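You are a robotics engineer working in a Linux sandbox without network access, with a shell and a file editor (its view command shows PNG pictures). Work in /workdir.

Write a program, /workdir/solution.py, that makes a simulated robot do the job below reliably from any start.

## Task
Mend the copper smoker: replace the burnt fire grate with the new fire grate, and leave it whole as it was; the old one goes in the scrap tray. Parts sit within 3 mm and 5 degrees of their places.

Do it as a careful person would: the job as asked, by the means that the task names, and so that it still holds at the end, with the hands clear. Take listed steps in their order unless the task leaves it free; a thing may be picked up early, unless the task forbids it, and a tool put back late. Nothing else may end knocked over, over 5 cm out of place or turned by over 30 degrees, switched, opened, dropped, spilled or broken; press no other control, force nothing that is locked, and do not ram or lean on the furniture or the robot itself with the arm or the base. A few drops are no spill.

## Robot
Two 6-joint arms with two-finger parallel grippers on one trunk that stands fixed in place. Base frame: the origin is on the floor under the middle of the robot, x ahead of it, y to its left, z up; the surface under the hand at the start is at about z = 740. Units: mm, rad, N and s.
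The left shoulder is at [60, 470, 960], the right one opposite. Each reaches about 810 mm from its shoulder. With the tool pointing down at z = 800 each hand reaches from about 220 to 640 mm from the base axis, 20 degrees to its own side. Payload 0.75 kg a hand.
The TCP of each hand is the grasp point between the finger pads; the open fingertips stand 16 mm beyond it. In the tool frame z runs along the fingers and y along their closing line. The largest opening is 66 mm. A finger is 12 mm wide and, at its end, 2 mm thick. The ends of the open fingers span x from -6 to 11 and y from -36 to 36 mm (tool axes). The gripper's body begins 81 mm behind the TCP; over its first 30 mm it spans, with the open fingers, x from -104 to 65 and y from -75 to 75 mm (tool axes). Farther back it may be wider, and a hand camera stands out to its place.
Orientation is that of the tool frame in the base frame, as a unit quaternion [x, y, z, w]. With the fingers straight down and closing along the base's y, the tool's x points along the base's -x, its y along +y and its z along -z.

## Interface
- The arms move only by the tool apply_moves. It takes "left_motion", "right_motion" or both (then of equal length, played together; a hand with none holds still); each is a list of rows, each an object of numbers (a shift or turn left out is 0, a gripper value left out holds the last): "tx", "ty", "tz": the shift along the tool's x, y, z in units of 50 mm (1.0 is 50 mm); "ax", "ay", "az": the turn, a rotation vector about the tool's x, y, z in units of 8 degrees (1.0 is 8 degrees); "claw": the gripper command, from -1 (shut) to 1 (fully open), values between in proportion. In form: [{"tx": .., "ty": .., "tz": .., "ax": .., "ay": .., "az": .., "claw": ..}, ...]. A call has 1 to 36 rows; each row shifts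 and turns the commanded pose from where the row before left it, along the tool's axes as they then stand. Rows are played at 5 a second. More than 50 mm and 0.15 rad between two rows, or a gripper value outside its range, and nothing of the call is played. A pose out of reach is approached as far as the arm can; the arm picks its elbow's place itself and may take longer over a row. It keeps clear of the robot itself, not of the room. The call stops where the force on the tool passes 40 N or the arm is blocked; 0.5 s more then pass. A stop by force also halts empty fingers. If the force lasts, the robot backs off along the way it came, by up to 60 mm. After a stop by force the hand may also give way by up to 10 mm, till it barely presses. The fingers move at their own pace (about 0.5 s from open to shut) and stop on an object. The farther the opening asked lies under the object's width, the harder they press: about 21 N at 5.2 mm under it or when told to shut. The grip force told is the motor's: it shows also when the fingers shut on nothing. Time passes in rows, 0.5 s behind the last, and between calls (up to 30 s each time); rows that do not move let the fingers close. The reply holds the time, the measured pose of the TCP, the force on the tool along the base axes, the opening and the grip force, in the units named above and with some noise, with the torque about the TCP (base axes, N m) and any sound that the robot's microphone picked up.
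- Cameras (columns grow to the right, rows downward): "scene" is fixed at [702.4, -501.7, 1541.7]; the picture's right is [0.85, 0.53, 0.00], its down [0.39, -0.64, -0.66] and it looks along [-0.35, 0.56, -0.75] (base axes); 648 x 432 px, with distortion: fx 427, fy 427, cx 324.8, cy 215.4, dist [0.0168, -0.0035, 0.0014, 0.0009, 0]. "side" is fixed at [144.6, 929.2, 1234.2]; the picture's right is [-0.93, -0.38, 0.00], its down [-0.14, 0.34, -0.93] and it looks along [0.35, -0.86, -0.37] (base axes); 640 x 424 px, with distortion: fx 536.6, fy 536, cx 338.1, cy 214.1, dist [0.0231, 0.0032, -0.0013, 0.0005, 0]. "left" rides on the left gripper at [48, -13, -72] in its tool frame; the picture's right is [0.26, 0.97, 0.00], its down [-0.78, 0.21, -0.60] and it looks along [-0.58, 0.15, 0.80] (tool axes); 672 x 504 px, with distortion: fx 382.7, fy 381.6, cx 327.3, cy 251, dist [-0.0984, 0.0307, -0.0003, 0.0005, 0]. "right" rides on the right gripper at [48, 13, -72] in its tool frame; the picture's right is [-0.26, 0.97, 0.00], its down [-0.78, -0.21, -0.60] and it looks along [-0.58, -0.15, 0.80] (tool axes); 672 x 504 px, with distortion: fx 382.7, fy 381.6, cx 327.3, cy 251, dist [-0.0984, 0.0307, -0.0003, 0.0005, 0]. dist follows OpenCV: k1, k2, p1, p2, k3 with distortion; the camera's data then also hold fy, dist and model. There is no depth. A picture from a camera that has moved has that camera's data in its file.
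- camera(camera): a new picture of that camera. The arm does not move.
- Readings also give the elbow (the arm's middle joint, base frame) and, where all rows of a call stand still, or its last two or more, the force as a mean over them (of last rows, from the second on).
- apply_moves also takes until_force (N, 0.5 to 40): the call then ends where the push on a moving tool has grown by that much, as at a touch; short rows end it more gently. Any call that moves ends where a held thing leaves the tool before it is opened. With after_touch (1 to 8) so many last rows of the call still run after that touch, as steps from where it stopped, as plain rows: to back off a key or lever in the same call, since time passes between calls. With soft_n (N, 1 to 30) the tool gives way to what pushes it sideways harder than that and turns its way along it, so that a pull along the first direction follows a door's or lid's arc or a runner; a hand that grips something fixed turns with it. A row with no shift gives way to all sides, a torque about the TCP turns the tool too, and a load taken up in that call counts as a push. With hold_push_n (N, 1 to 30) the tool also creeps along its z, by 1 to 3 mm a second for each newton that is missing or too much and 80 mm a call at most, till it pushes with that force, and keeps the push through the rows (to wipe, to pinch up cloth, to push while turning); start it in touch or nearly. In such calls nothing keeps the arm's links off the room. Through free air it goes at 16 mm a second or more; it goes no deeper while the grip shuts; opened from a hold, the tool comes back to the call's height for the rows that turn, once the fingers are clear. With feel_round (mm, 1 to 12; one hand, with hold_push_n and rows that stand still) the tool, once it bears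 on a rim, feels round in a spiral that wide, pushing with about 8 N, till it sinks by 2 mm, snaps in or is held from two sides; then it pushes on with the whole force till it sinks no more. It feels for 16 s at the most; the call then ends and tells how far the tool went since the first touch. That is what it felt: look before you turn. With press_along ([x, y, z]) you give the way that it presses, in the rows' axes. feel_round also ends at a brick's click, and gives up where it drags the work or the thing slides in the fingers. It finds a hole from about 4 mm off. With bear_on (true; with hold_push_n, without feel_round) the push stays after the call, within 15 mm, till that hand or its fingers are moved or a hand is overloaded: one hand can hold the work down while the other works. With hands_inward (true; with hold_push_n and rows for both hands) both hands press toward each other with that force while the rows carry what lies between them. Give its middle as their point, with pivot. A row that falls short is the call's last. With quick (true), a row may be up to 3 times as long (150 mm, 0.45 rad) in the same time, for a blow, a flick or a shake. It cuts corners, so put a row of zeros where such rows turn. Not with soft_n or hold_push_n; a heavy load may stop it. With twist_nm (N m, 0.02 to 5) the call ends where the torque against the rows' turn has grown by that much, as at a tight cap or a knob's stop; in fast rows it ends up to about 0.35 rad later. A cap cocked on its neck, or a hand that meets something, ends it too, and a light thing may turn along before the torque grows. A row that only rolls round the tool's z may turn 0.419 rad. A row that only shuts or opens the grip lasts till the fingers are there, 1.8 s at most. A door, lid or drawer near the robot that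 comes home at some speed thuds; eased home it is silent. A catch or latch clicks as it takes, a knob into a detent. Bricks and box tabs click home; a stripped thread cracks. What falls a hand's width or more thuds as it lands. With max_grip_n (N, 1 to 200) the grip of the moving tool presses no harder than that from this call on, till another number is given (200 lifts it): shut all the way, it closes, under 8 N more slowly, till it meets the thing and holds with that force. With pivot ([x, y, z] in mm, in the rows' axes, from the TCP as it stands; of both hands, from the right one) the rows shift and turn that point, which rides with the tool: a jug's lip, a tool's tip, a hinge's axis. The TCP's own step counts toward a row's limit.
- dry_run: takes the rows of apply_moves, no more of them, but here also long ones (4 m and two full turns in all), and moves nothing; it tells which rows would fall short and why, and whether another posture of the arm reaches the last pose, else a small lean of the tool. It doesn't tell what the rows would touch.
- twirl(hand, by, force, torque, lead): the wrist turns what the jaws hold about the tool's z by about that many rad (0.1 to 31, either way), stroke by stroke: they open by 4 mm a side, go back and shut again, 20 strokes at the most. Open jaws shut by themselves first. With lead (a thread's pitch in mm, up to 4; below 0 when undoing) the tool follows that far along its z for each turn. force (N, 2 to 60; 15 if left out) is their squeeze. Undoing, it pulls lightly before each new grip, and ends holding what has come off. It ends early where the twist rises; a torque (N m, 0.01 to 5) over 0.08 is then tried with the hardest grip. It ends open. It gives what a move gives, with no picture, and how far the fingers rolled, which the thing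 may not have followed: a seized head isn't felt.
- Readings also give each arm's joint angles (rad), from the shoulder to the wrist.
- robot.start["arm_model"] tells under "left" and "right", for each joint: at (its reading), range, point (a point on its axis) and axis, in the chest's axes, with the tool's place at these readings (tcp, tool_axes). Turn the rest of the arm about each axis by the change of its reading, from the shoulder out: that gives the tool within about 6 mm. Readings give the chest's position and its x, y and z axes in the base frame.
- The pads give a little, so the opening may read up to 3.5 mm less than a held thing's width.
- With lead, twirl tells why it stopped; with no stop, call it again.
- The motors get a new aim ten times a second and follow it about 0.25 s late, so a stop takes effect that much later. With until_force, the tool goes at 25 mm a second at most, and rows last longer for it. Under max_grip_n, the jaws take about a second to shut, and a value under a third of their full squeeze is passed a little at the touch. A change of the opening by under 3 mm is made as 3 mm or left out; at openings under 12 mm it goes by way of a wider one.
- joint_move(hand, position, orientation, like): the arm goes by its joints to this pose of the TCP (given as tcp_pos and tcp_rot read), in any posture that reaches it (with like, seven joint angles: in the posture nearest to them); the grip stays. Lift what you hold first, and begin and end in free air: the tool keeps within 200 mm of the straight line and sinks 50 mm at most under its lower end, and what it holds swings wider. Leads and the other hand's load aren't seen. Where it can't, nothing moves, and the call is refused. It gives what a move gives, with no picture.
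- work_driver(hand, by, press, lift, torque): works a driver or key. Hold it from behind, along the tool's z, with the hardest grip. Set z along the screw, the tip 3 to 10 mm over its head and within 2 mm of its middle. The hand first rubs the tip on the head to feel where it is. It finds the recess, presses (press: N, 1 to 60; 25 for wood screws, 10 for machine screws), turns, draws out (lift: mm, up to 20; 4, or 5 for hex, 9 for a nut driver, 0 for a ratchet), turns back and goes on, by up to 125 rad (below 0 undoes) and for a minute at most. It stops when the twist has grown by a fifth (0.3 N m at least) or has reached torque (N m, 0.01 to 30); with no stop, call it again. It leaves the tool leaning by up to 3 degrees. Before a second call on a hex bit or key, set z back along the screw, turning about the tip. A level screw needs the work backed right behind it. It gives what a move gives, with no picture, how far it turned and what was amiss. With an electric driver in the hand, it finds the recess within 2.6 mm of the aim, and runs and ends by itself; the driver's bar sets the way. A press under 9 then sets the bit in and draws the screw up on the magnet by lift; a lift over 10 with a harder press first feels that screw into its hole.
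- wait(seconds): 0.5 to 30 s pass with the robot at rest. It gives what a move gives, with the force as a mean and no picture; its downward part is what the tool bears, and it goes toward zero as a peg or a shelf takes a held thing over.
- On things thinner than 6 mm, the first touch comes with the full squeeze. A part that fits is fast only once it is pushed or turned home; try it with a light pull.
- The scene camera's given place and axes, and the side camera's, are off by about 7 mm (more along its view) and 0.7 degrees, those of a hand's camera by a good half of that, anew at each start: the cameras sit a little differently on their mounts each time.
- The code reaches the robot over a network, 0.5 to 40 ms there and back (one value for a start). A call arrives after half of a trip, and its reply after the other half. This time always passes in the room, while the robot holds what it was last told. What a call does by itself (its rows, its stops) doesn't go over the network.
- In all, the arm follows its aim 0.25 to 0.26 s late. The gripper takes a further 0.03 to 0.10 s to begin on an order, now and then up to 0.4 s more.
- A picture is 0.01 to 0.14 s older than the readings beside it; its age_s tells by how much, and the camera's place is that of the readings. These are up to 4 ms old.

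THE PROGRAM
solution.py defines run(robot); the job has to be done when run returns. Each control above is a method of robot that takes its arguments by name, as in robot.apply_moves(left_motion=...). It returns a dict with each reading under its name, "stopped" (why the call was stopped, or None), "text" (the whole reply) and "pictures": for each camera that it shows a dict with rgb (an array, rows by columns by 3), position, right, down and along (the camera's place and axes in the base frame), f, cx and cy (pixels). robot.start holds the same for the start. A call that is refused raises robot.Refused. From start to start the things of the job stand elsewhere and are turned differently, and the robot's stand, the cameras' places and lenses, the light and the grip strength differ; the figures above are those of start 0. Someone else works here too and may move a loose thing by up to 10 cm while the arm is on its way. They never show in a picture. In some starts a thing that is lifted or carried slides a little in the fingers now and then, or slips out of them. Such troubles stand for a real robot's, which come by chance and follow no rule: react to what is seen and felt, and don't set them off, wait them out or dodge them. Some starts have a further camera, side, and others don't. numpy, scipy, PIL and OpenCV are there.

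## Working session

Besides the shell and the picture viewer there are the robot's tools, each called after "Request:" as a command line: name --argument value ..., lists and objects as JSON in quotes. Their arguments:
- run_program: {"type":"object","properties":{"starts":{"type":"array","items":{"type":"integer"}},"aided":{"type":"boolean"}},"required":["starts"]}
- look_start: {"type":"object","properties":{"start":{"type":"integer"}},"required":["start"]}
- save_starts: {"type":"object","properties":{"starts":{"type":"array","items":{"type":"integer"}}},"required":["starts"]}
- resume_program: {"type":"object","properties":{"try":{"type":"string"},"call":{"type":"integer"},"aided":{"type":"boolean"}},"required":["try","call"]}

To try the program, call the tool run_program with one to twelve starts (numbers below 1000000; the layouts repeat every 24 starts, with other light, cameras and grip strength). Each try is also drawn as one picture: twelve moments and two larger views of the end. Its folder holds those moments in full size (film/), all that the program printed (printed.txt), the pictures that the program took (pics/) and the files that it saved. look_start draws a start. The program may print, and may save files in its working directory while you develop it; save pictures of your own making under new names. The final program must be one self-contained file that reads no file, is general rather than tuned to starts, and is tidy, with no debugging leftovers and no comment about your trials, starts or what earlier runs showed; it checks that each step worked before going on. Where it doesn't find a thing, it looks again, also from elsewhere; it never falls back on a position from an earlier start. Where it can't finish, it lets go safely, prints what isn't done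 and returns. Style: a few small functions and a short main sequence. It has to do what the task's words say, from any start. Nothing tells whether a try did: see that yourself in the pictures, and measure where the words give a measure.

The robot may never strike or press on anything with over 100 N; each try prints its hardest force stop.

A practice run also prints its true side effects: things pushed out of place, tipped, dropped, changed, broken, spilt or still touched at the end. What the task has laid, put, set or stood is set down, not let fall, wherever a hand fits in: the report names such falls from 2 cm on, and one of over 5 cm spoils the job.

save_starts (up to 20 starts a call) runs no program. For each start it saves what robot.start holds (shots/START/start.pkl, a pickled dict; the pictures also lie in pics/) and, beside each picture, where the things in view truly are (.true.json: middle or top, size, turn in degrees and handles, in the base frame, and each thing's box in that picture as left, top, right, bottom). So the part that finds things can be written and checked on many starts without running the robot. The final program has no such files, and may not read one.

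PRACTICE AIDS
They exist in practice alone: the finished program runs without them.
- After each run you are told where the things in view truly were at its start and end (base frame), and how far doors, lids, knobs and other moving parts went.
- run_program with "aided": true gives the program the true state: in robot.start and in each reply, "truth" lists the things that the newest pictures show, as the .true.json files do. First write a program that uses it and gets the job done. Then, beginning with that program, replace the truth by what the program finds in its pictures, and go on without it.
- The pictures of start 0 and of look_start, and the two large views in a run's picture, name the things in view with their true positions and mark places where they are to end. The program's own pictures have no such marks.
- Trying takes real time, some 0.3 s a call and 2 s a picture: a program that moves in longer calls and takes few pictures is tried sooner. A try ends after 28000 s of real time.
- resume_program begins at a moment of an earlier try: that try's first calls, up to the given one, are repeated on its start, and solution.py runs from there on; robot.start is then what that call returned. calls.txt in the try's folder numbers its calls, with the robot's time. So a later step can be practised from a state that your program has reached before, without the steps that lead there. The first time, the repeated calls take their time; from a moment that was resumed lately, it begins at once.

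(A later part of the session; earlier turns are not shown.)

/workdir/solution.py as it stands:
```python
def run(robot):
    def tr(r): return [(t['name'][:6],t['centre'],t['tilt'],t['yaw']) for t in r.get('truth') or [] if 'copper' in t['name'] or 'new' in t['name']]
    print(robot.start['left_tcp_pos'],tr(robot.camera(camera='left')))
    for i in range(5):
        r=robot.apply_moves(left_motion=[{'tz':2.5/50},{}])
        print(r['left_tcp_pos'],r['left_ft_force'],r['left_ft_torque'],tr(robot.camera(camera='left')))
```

```bash
cd /workdir; cp dev/sol_run.py solution.py; cat solution.py; wc -l dev/*.py; ls
```

```text
import sys; sys.path.insert(0,'/workdir/dev')
from h_job import *
from dv import *
import traceback
def run(robot):
    robot=Proxy(robot)
    try:
        arms=[Arm(robot,s) for s in ('left','right')]
        views,marks=survey(arms)
        dump((views,marks,robot.truth),'survey2.pkl')
        b=Bench(arms,views,marks)
        del views
        if not b.complete: print('INCOMPLETE')
        mend(b)
        for a in arms: rest(b,a)
        print('left to do:',b.next_step())
    except Exception: print(traceback.format_exc()[-400:])
    dump(LOG,'LOG.pkl')
    92 dev/a_kin.py
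   151 dev/b_see.py
    83 dev/ba.py
   152 dev/c_cal.py
   137 dev/c_cal_old.py
   226 dev/d_arm.py
    80 dev/dv.py
   157 dev/e_part.py
     8 dev/ed.py
    55 dev/f_table.py
    18 dev/fing0.py
    25 dev/fing1.py
    72 dev/fing2.py
    58 dev/fing3.py
   236 dev/g_plan.py
    31 dev/geo.py
   302 dev/h_job.py
    11 dev/hy.py
     9 dev/hy2.py
    52 dev/kin.py
    25 dev/kin2.py
    53 dev/meas.py
    15 dev/mock.py
    18 dev/sol_run.py
    43 dev/t_cal.py
    63 dev/t_dims.py
    12 dev/t_feat.py
    12 dev/t_feat2.py
    11 dev/t_find.py
    40 dev/t_fits.py
    22 dev/t_fric.py
    18 dev/t_lay.py
    21 dev/t_lin.py
    18 dev/t_lin2.py
    21 dev/t_lin3.py
    11 dev/t_mem.py
    36 dev/t_plan.py
    11 dev/t_plane.py
    14 dev/t_refit.py
    11 dev/t_scale.py
    18 dev/t_side.py
    13 dev/t_stiff.py
    12 dev/t_tab.py
    10 dev/t_view.py
    19 dev/t_z.py
    49 dev/x.py
  2551 total
dev
dev_bak1
mont.py
pics
runs
shots
solution.py
start0
summ.py
sumrun.py
v
```

```bash
cd /workdir/dev; cat a_kin.py d_arm.py
```

```text
import cv2
import numpy as np
from scipy.spatial.transform import Rotation

TABLE = 740.0
UP = np.array([0.0, 0.0, 1.0])
JOINTS = [0, 1, 3, 4, 5, 6]


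# ---------------------------------------------------------------- geometry

def turn(vector):
    return Rotation.from_rotvec(vector).as_matrix()


def turn_of(matrix):
    return Rotation.from_matrix(matrix).as_rotvec()


def unit(v):
    return v / (np.linalg.norm(v, axis=-1, keepdims=True) + 1e-12)


def level(a, b):
    """The level distance between points."""
    return np.linalg.norm(np.asarray(a)[..., :2] - np.asarray(b)[..., :2], axis=-1)


def frame(position, axes=np.eye(3)):
    """A 4x4 pose; the axes are made exactly orthonormal."""
    u, _, v = np.linalg.svd(np.asarray(axes, float))
    pose = np.eye(4)
    pose[:3, :3], pose[:3, 3] = u @ v, position
    return pose


def carry(pose, points):
    return np.asarray(points, float) @ pose[:3, :3].T + pose[:3, 3]


def shifted(pose, shift):
    return frame(pose[:3, 3] + shift, pose[:3, :3])


def nudged(pose, step):
    """The pose shifted by step[:3] and turned about its own origin by step[3:], in base axes."""
    return frame(pose[:3, 3] + step[:3], turn(step[3:]) @ pose[:3, :3])


def gap(a, b):
    """The step that takes pose b to pose a."""
    return np.r_[a[:3, 3] - b[:3, 3], turn_of(a[:3, :3] @ b[:3, :3].T)]


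def hand_axes(heading, lean=0.0):
    """Tool axes: fingers down, leaning toward the heading, and closing level across it."""
    return turn(UP * heading) @ turn([0, -lean, 0]) @ np.diag([-1.0, 1.0, -1.0])


class Chain:
    """The nominal kinematics of one arm."""

    def __init__(self, model, chest):
        self.at = np.array(model["at"])[JOINTS]
        self.range = np.array(model["range"])[JOINTS]
        self.points = carry(chest, np.array(model["point"])[JOINTS])
        self.axes = unit(np.array(model["axis"])[JOINTS]) @ chest[:3, :3].T
        self.tool = chest @ frame(model["tcp"], np.transpose(model["tool_axes"]))
        self.shoulder = self.points[1]

    def forward(self, q):
        """The tool's pose and its Jacobian at these joint angles."""
        pose, points, axes = np.eye(4), [], []
        for point, axis, spin in zip(self.points, self.axes, turn(self.axes * (q - self.at)[:, None])):
            points.append(carry(pose, point))
            axes.append(pose[:3, :3] @ axis)
            link = np.eye(4)
            link[:3, :3], link[:3, 3] = spin, point - spin @ point
            pose = pose @ link
        pose = pose @ self.tool
        return pose, np.c_[np.cross(axes, pose[:3, 3] - np.array(points)), axes].T

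    def inverse(self, pose, q):
        """The joint angles near q that give this pose, or None."""
        for _ in range(40):
            now, jacobian = self.forward(q)
            miss = gap(pose, now)
            if np.abs(miss[:3]).max() < 0.01 and np.abs(miss[3:]).max() < 1e-4:
                return q
            step = np.linalg.lstsq(jacobian, miss, rcond=None)[0]
            q = q + step * min(1, 0.4 / np.abs(step).max())
        return None
from c_cal import *


# ---------------------------------------------------------------- arms

LOG = []  #dbg
STRETCHED = 0.42
WRIST = (0, 0, -200)
STIFFNESS = np.array([50, 130, 200, 10, 40, 10]) * 1000.0


class Trouble(Exception):
    """A step that did not work."""


def between(a, b, share):
    return nudged(a, gap(b, a) * share)


def eased(*steps):
    """Shares of a way, for rows that begin and end gently and are at most one of these steps long."""
    count = int(max(steps) * 1.3) + 1
    even = np.arange(1, count + 1) / count
    return even - 0.3 * np.sin(2 * np.pi * even) / (2 * np.pi)


class Friction:
    """How far each joint trails its aim when it runs either way; learnt as the arm moves."""

    def __init__(self):
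        self.state = np.radians([[0, 0.22], [-1.0, 0.9], [-0.22, 0.4], [0, 0.18], [0, 0.35], [0, 0.25]])
        self.cover = np.array([np.diag(np.square([w, w]) * 0.2) for w in self.state[:, 1]])

    @property
    def band(self):
        return self.state[:, 0] + np.array([[-1], [1]]) * self.state[:, 1]

    def learn(self, lag, way, travel):
        for j, (_, width) in enumerate(self.state):
            self.cover[j] += np.diag([0.06, 0.02]) * width ** 2 * (0.1 + travel)
            if way[j]:
                row = np.array([1, way[j]])
                gain = self.cover[j] @ row / (row @ self.cover[j] @ row + 0.0015 ** 2)
                self.state[j] += gain * np.clip(lag[j] - row @ self.state[j], -0.01, 0.01)
                self.cover[j] -= np.outer(gain, row @ self.cover[j])
        self.state[:, 1] = np.maximum(self.state[:, 1], 0.001)


class Arm:
    """One arm, moved in true coordinates. It tracks the joint angles last commanded, `aim`.

    `load` is the thing that it carries, and `hold` that thing's pose in the tool's axes."""
    load, hold, heard = None, None, ""

    def __init__(self, robot, side):
        self.robot, self.side, self.sign = robot, side, 1 if side == "left" else -1
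        start = robot.start
        self.chain = Chain(start["arm_model"][side], frame(start["chest position"], np.transpose(start["chest axes"])))
        self.note(start)
        self.mount = np.linalg.inv(self.reading) @ camera_pose(start["pictures"][side])
        self.build, self.friction = Build(self.chain, self.mount), Friction()
        self.anchor()

    def note(self, reply):
        self.reply = reply
        q = np.array(reply[self.side + "_joint angles"])[JOINTS]
        self.reading = frame(reply[self.side + "_tcp_pos"], self.chain.forward(q)[0][:3, :3])
        exact = self.chain.inverse(self.reading, q)
        self.q = q if exact is None else exact
        self.width = reply[self.side + "_gripper_width"]
        self.force = np.array(reply[self.side + "_ft_force"])
        self.heard += str(reply.get("heard") or "")
        if self.load:
            self.load.pose = self.pose @ self.hold
            if self.width < 0.3 * self.load.grip.width or "left the tool" in str(reply["stopped"]):
                lost, self.load = self.load, None
                self.aim = self.q
                print('SLIP', lost.name, lost.place.round(), reply['clock'])  #dbg
                raise Trouble(f"the {lost.name} slipped out of the fingers")

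    @property
    def pose(self):
        return self.build.tool(self.q)

    def anchor(self):
        """Commands a known pose, so that rows can be counted from it. Needs free air."""
        self.aim = self.q + self.friction.state[:, 0]
        pose = self.chain.forward(self.aim)[0]
        self.note(self.robot.joint_move(hand=self.side, position=pose[:3, 3].tolist(), like=np.insert(self.aim, 2, 0).tolist(),
                                        orientation=Rotation.from_matrix(pose[:3, :3]).as_quat().tolist()))

    def joints_for(self, pose, near=None, bend=STRETCHED):
        """The readings at which the tool truly has this pose; None if it is out of reach."""
        if np.linalg.norm(carry(pose, WRIST) - self.chain.shoulder) > 620:
            return None
        q = self.q if near is None else near
        true = self.chain.inverse(shifted(pose, -UP * self.build.error[14]), q)
        if true is None:
            return None
        q = true - self.build.offsets(true, self.build.error)
        return q if self.allows(q, bend) else None

    def allows(self, q, bend):
        """Whether these joint angles keep off the joints' ends, and off a straight elbow or wrist."""
        return (np.abs(q - self.chain.range.mean(1)) < np.ptp(self.chain.range, axis=1) / 2 - 0.06).all() and q[2] > bend and q[4] > 0.15

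    def posture(self, pose):
        """The same, in the arm's usual posture, however it stands now."""
        return self.joints_for(pose, np.array([-self.sign * self.bearing(pose[:3, 3]), 0.4, 1.4, 0, 1.2, 0]))

    def reaches(self, pose):
        return self.posture(pose) is not None

    def play(self, aims, claw=None, rest=1, **options):
        """Sends joint aims as rows."""
        aims = list(aims) + [aims[-1]] * rest
        q0 = self.q  #dbg
        for first in range(0, len(aims), 36):
            poses = [self.chain.forward(q)[0] for q in [self.aim] + aims[first:first + 36]]
            steps = [np.linalg.inv(a) @ b for a, b in zip(poses, poses[1:])]
            rows = [dict(zip(("tx", "ty", "tz", "ax", "ay", "az"),
                             np.r_[s[:3, 3] / 50, np.degrees(turn_of(s[:3, :3])) / 8].round(6).tolist())) for s in steps]
            if claw is not None:
                rows[0]["claw"] = float(claw)
            self.note(self.robot.apply_moves(**{self.side + "_motion": rows}, **options))
            if self.reply["stopped"]:
                self.aim = self.q
                raise Trouble(f"the {self.side} arm was {self.reply['stopped'].split(';')[0]}")
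            self.aim = aims[first:first + 36][-1]
        LOG.append((self.side, q0, np.array(aims), self.q, self.force, self.width, self.friction.band, self.reply[self.side + '_ft_torque']))  #dbg

    def line(self, poses, step):
        """Joint angles along straight lines through the poses; None if they leave the arm's reach."""
        path = [self.q]
        for a, b in zip([self.pose, *poses], poses):
            for share in eased(np.linalg.norm(gap(b, a)[:3]) / step, np.linalg.norm(gap(b, a)[3:]) / 0.08):
                path.append(self.joints_for(between(a, b, share), path[-1], min(0.3, self.q[2] - 0.05)))
                if path[-1] is None:
                    return None
        return path[1:]

    def follow(self, path, free=True, **options):
        """Runs through these joint angles, with aims that lead by what friction holds back."""
        before, aims, lag, run = self.q, [], self.aim - self.q, np.zeros(6)
        for q, change in zip(path, np.diff([before, *path], axis=0)):
            lag = np.clip(lag + 10 * change, *self.friction.band)
            run = np.where(run * change > 0, run, 0) + change
            aims.append(q + lag)
        self.play(aims, **options)
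        if free:
            self.friction.learn(self.aim - self.q, np.sign(run) * (np.abs(run) > 0.008), np.abs(self.q - before)[1:3].sum())

    def go(self, *poses, step=25, **options):
        path = self.line(poses, step)
        if path is None:
            raise Trouble(f"the {self.side} arm cannot reach {poses[-1][:3, 3].round()}")
        self.follow(path, **options)

    def settle(self, pose, point=(0, 0, 0), within=0.8, tries=8):
        """Creeps till a point that rides with the tool is where this pose puts it."""
        goal = self.joints_for(pose)
        for _ in range(tries):
            miss = carry(pose, point) - carry(self.pose, point)
            if np.linalg.norm(miss * [1, 1, 0.5]) < within:
                break
            short, lag, band = goal - self.q, self.aim - self.q, self.friction.band
            edge = np.where(short > 0, np.maximum(band[1] - 0.001, lag), np.minimum(band[0] + 0.001, lag))
            self.play([np.where(np.abs(short) > 0.001, goal + edge, self.aim)])
        return np.linalg.norm((carry(pose, point) - carry(self.pose, point))[:2])

    def bear(self, pose, force):
        """Pulls up or presses down at this pose, by aiming as far past it as the soft joints give under that force."""
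        q = self.joints_for(pose, bend=0.3)
        if q is None:
            raise Trouble(f"the {self.side} arm cannot reach {pose[:3, 3].round()}")
        give = self.chain.forward(q)[1][2] * force / STIFFNESS
        self.play([q + np.where(give > 0, *self.friction.band[::-1]) + give], rest=2)

    def grip(self, width, **options):
        self.play([self.aim], claw=np.clip(width / 33 - 1, -1, 1), rest=3, **options)

    def look(self):
        picture = self.robot.camera(camera=self.side)["pictures"][self.side]
        return self.view_of(picture, self.q, self.width)

    def view_of(self, picture, near, width):
        q = self.chain.inverse(camera_pose(picture) @ np.linalg.inv(self.mount), near)
        q = near if q is None else q
        view = View(picture, self.build.camera(q))
        view.build, view.q, view.tool = self.build, q, self.build.tool(q)
        finger_shadow(view, view.tool, width)
        return view

    def bearing(self, point):
        x, y = np.asarray(point)[:2] - self.chain.shoulder[:2]
        return np.arctan2(y, x)

    def around(self, reach, bearing, height, heading=0, lean=0, roll=0):
        """A pose given from the shoulder, in mm and degrees; bearing and heading count toward the other arm."""
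        bearing, heading, lean, roll = np.radians([-self.sign * bearing, -self.sign * (bearing + heading), lean, self.sign * roll])
        place = self.chain.shoulder[:2] + reach * np.array([np.cos(bearing), np.sin(bearing)])
        return frame([*place, height], hand_axes(heading, lean) @ turn([roll, 0, 0]))

    def retire(self):
        self.go(self.around(300, 12, 1090))


SURVEY = [(290, -8, 1075, -15, -22, 0), (370, 4, 1060, 15, -2, 8), (330, 22, 1070, -35, -16, 0), (370, 30, 1050, 45, -14, 14),
          (320, 50, 1080, -30, -22, -10), (420, 55, 1045, -50, -6, 12), (400, 62, 1040, 5, -20, -14), (470, 45, 1060, 30, 0, 0),
          (440, 35, 1050, -25, -8, 0), (300, 40, 1045, 15, -4, 10), (390, 22, 1090, 75, -8, -12), (310, 45, 1130, -5, -18, 0)]


def survey(arms):
    """Looks over the table with both hands and learns from the pictures how the arms truly are."""
    views = []
    for arm, other in (arms, arms[::-1]):
        other.retire()
        shots = []
        for place in SURVEY:
            arm.go(arm.around(*place), step=30, rest=2)
            shots.append((arm.robot.camera(camera=arm.side)["pictures"][arm.side], arm.q, arm.reading))
        mounts = np.array([np.linalg.inv(reading) @ camera_pose(picture) for picture, _, reading in shots]).mean(0)
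        arm.mount = frame(mounts[:3, 3], mounts[:3, :3])
        arm.build.seat, share = camera_seat([picture for picture, _, _ in shots], arm.mount)
        views += [arm.view_of(picture, q, arm.width) for picture, q, _ in shots]
    return views, calibrate(views, [arm.build for arm in arms])
```

```bash
cd /workdir/dev; cat h_job.py
```

```text
from g_plan import *
from copy import copy
from functools import partial
from dv import say  #dbg
import dv  #dbg


# ---------------------------------------------------------------- finding things again

SURE = 0.42
VIEWPOINTS = [(20, 0, 75), (120, 0, 150), (60, 90, 130), (60, -90, 130)]
SIDE_VIEWS = [(20, -115), (60, 120), (100, 105), (-30, -110), (100, -80)]


def resting(bench, thing):
    """Its pose if it stands upright on what is under it."""
    return frame([*thing.place[:2], bench.ground(thing)[1]])


def recognise(bench, thing, view, reach=0):
    """Updates where the thing stands, along with what it stands in. Says whether the picture shows it."""
    stack = bench.stack() if thing in bench.stack() else [thing]
    lead = thing if thing in bench.layers else stack[0]
    pose, share = lead.search_near([view], resting(bench, lead), 6, bench.near(lead))
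    say('rec', lead, pose, share, views=[view], others=bench.near(lead))  #dbg
    if share < SURE + 0.1 and reach:
        far = lead.search([view], resting(bench, lead), (reach, reach), bench.near(lead))
        pose, share = far if far[1] > share + 0.05 else (pose, share)
        say('WIDE', lead, *far, views=[view], others=bench.near(lead))  #dbg
    if share < SURE:
        return False
    shift = (pose[:3, 3] - lead.place) * [1, 1, 0]
    for part in stack:
        part.pose = pose if part is lead else shifted(part.pose, shift * (np.linalg.norm(shift) > 2.5))
    for part in [t for t in stack if t in (bench.body, thing) and t is not lead]:
        pose, share = part.search_near([view], resting(bench, part), 4, bench.near(part))
        say(' +', part, pose, share, views=[view], others=bench.near(part))  #dbg
        if share > 0.25:
            part.pose = pose
    return True


def check_tray(bench, view):
    """Follows the tray if it has been moved. Says whether it is where it was."""
    votes = redness([view])
    tray, share = find_tray(votes)
    moved = share > tray_share(votes, bench.tray) + 0.15
    say(f'tray {tray_share(votes, bench.tray):.2f}', bench.old, tray, share, bench.tray)  #dbg
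    if moved:
        bench.tray, bench.shaken = tray, True
    return not moved


def viewpoint(arm, point, back, aside, up):
    heading = arm.bearing(point)
    return frame(point + turn(UP * heading) @ [-back, aside, up], hand_axes(heading))


def locate(bench, arm, thing):
    """Looks at the thing with the empty hand, from further places if need be, till it is seen where it was expected."""
    offsets = list(VIEWPOINTS)
    for count in range(8):
        expected = resting(bench, thing)[:3, 3]
        travel(bench, arm, freed(bench, arm, viewpoint(arm, expected + UP * thing.height, *offsets[0])), claw=1, rest=2)
        view = arm.look()
        if not recognise(bench, thing, view, 200 if count else 120):
            offsets.append(offsets.pop(0))
        elif level(thing.place, expected) < 20:
            if bench.ground(thing)[0] == "tray":
                check_tray(bench, view)
            thing.site = bench.site_of(thing)
            return
    raise Trouble(f"the {thing.name} is not to be seen")


def check_hold(bench, arm):
    """Sees how the load lies in the fingers now. Returns the picture."""
    view, thing = arm.look(), arm.load
    pose, share = thing.search_in_hand(view, view.tool @ arm.hold, bench.near(thing))
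    say('hold', thing, pose, share, view.tool @ arm.hold, arm, [view], bench.near(thing))  #dbg
    if share > 0.3:
        arm.hold = np.linalg.inv(view.tool) @ pose
        thing.pose = arm.pose @ arm.hold
    return view


def sight(bench, arm, view, pose):
    """How many points of the smoker's rim the loaded hand would see from this pose."""
    view, load, body = copy(view), copy(arm.load), bench.body
    view.pose, load.pose = pose @ arm.build.mount(), pose @ arm.hold
    points = body.edges(body.pose, view.eye, [load if t is arm.load else t for t in bench.near(body)])[0]
    return sample(view.free, view.pixels(carry(body.pose, points))).sum() if len(points) else 0


def look_past_load(bench, arm, view, heading):
    """Finds the smoker with the loaded hand, from where the load hides least of it."""
    above = hand_for(arm.hold, bench.body.place, heading, TABLE + arm.load.gates[0] + MARGIN + 5)
    poses = [freed(bench, arm, shifted(above, turn(UP * heading) @ [-back, aside * arm.sign, 0])) for back, aside in SIDE_VIEWS]
    for pose in sorted(poses, key=lambda pose: -sight(bench, arm, view, pose))[:4]:
        travel(bench, arm, pose, step=18, rest=2)
        if recognise(bench, bench.body, check_hold(bench, arm), 120):
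            return
    raise Trouble("the smoker is not to be seen")


# ---------------------------------------------------------------- taking and putting

def heading_for(bench, arm, thing, place, hold, lift=LOW):
    heading = bench.heading(arm, thing, place, hold, lift)
    if heading is None:
        raise Trouble(f"the {arm.side} hand cannot hold the {thing.name} at {place.round()}")
    return heading


def draw_out(bench, arm, start):
    """Goes straight up from this pose till the fingers and their load are clear."""
    up = HOVER
    if arm.load:
        foot = (start @ arm.hold)[:3, 3]
        up = TABLE - foot[2] + (arm.load.gates[0] + MARGIN if level(foot, bench.body.place) < 60 else LOW)
    for height, step in ((min(up, 16), 3), (up, 7)):
        if start[2, 3] + height > arm.pose[2, 3] + 6:
            arm.go(shifted(start, UP * height), step=step, free=False)


def unlatch(arm, start):
    """Eases the top off its catch, gently at first, since the smoker is light. Says whether it came off."""
    pulls = [partial(arm.bear, start, force) for force in [0.5, 1, 1.5, 2, 2.5, 3, -1] * 2]
    lifts = [partial(arm.go, shifted(start, UP * up), step=3, free=False) for up in (*range(4, 33, 4), 0)]
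    for attempt in pulls + lifts:
        if "pop" not in arm.heard:
            attempt()
            say(f'pull', arm.load, arm.pose, arm.width, start, arm)  #dbg
    return "pop" in arm.heard


def take(bench, arm, thing, lean):
    """Grips the thing and lifts it clear. Returns the picture of it in the hand."""
    planned, hold = thing.place, grasp(arm, thing, lean)
    locate(bench, arm, thing)
    if level(thing.place, planned) > 20:
        raise Trouble(f"the {thing.name} has been moved")
    heading = heading_for(bench, arm, thing, thing.place, hold)
    travel(bench, arm, shifted(hand_for(hold, thing.place, heading), UP * HOVER), step=15, rest=2)
    if not recognise(bench, thing, arm.look()):
        raise Trouble(f"the {thing.name} is no longer under the hand")
    pose = hand_for(hold, thing.place, heading)
    arm.grip(thing.grip.opening)
    arm.go(shifted(pose, UP * 20), pose, step=6)
    arm.settle(pose, PAD)
    arm.hold = np.linalg.inv(arm.pose) @ frame(thing.place, thing.pose[:3, :3] @ turn(UP * heading))
    thing.site, arm.heard = None, ""
    arm.grip(0, max_grip_n=thing.grip.squeeze)
    say('grip', thing, arm.pose @ arm.hold, arm.width, thing.pose, arm)  #dbg
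    if not 0.3 * thing.grip.width < arm.width < thing.grip.width + 3 or arm.width < thing.grip.width - 3:
        raise Trouble(f"the fingers missed the {thing.name}")
    arm.load, start = thing, arm.pose
    if thing is bench.layers[-1] and bench.latched:
        if not unlatch(arm, start):
            let_go(arm)
            raise Trouble(f"the {thing.name} does not come off")
        bench.latched = False
    draw_out(bench, arm, start)
    return check_hold(bench, arm)


def lower(arm, place, heights, heading):
    """Lets the load down to each height in turn. Says whether it sank freely."""
    for height in heights:
        far = arm.load.place[2] - height > 20
        arm.go(hand_for(arm.hold, place, heading, height), step=7 if far else 2.5, free=False)
        say('low', arm.load, arm.load.pose, arm.width, frame([*place[:2], height]), arm)  #dbg
        if arm.load.place[2] > max(height, place[2]) + 4:
            return False
    return True


def press_home(arm, place, heading):
    """Pushes the load straight down, harder and harder, till it snaps in. Says whether it did."""
    for force in np.arange(1, 24, 1.5):
        if "snap" in arm.heard or "click" in arm.heard:
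            return True
        if arm.force[2] > 32:
            break
        arm.bear(hand_for(arm.hold, place, heading, arm.load.place[2]), -force)
        say(f'press{force}', arm.load, arm.load.pose, arm.width, frame(place), arm)  #dbg
    return False


def let_go(arm):
    thing, arm.load = arm.load, None
    arm.go(arm.pose, free=False)
    arm.grip(thing.grip.opening)
    arm.go(shifted(arm.pose, UP * HOVER), step=7, free=False)


def set_down(bench, arm, place):
    thing = arm.load
    heading = heading_for(bench, arm, thing, place, arm.hold)
    travel(bench, arm, hand_for(arm.hold, place, heading, place[2] + LOW), step=18, rest=2)
    for _ in range(3):
        view = check_hold(bench, arm)
        if bench.ground(thing)[0] == "tray" and not check_tray(bench, view):
            raise Trouble("the tray has been moved")
        if lower(arm, place, place[2] + np.array([8, -0.5]), heading):
            return let_go(arm)
        arm.go(shifted(arm.pose, UP * 12), step=4, free=False)
    raise Trouble(f"the {thing.name} does not come down")


def thread(bench, arm, heading):
    """Lowers the load into the smoker, aimed anew above each narrow place. Says whether it went home."""
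    thing = arm.load
    place, arm.heard = resting(bench, bench.body)[:3, 3] + UP * thing.seat, ""
    for gate in TABLE + np.array(thing.gates):
        above = hand_for(arm.hold, place, heading, gate + 6)
        arm.go(above, step=4)
        arm.settle(above, arm.hold[:3, 3], 0.6)
        if not lower(arm, place, [gate + 1, gate - 4], heading):
            return False
    if thing is bench.layers[-1]:
        return press_home(arm, place, heading)
    return lower(arm, place, place[2] + np.array([5, -0.5]), heading)


def insert(bench, arm, view):
    thing, body = arm.load, bench.body
    for _ in range(4):
        heading = heading_for(bench, arm, thing, body.place + UP * thing.seat, arm.hold)
        look_past_load(bench, arm, view, heading)
        travel(bench, arm, hand_for(arm.hold, body.place, heading, TABLE + thing.gates[0] + MARGIN), step=12, rest=2)
        view = check_hold(bench, arm)
        say(f'gate{sight(bench, arm, view, view.tool):.0f}', body, *body.search_near([view], resting(bench, body), 2, bench.near(body)), views=[view], others=bench.near(body))  #dbg
        if thread(bench, arm, heading):
            let_go(arm)
            bench.latched = thing is bench.layers[-1] and "pop" not in arm.heard
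            return
        draw_out(bench, arm, arm.pose)
    raise Trouble(f"the {thing.name} does not go in")


def rest(bench, arm):
    home = arm.around(300, 12, 1090)
    if level(arm.pose[:3, 3], home[:3, 3]) > 20:
        travel(bench, arm, home)


def carry_on(bench, thing, target):
    """Carries the thing to its target, or to a spot on the way there, and checks how it stands."""
    arm, lean, place = bench.plan(thing, target)
    say(f'PLAN {arm.side} {np.degrees(lean):.0f} {place.round()}', thing)  #dbg
    for other in bench.arms:
        if other is not arm:
            rest(bench, other)
    bench.busy = arm
    view = take(bench, arm, thing, lean)
    if bench.in_smoker(place):
        insert(bench, arm, view)
    else:
        set_down(bench, arm, place)
    locate(bench, arm, thing)
    say(f'TRUTH {thing.site}', thing, arm=arm)  #dbg


def recover(bench):
    """After a mishap: frees the hand, sets down what it holds and finds what has gone astray."""
    arm = bench.busy
    if not arm.load:
        arm.grip(min(arm.width + 12, 66))
    if arm.load or room_for(bench, arm, arm.pose) < 5:
        draw_out(bench, arm, arm.pose)
    arm.anchor()
    if arm.load:
        check_hold(bench, arm)
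        spots = bench.spots(arm.load, [arm])
        set_down(bench, arm, next((p for p in spots if bench.heading(arm, arm.load, p, arm.hold) is not None), spots[0]))
    for thing in bench.things:
        if thing.site is None:
            thing.pose = resting(bench, thing)
            locate(bench, arm, thing)
            say(f'FOUND {thing.site}', thing, arm=arm)  #dbg


def mend(bench):
    """Does step after step till the smoker is whole again or too much has gone wrong."""
    mishaps, shaken = 0, False
    for _ in range(60):
        try:
            if shaken:
                recover(bench)
            shaken, step = False, bench.next_step()
            if step is None:
                return
            dv.step(bench)  #dbg
            carry_on(bench, *step)
        except (Trouble, bench.arms[0].robot.Refused) as trouble:
            print(f"Mishap: {trouble}")
            say(f'MISHAP {trouble}', bench.body)  #dbg
            mishaps, shaken = mishaps + 1, True
            if 'not to be seen' in str(trouble): return  #dbg
            if mishaps > 14:
                return
```

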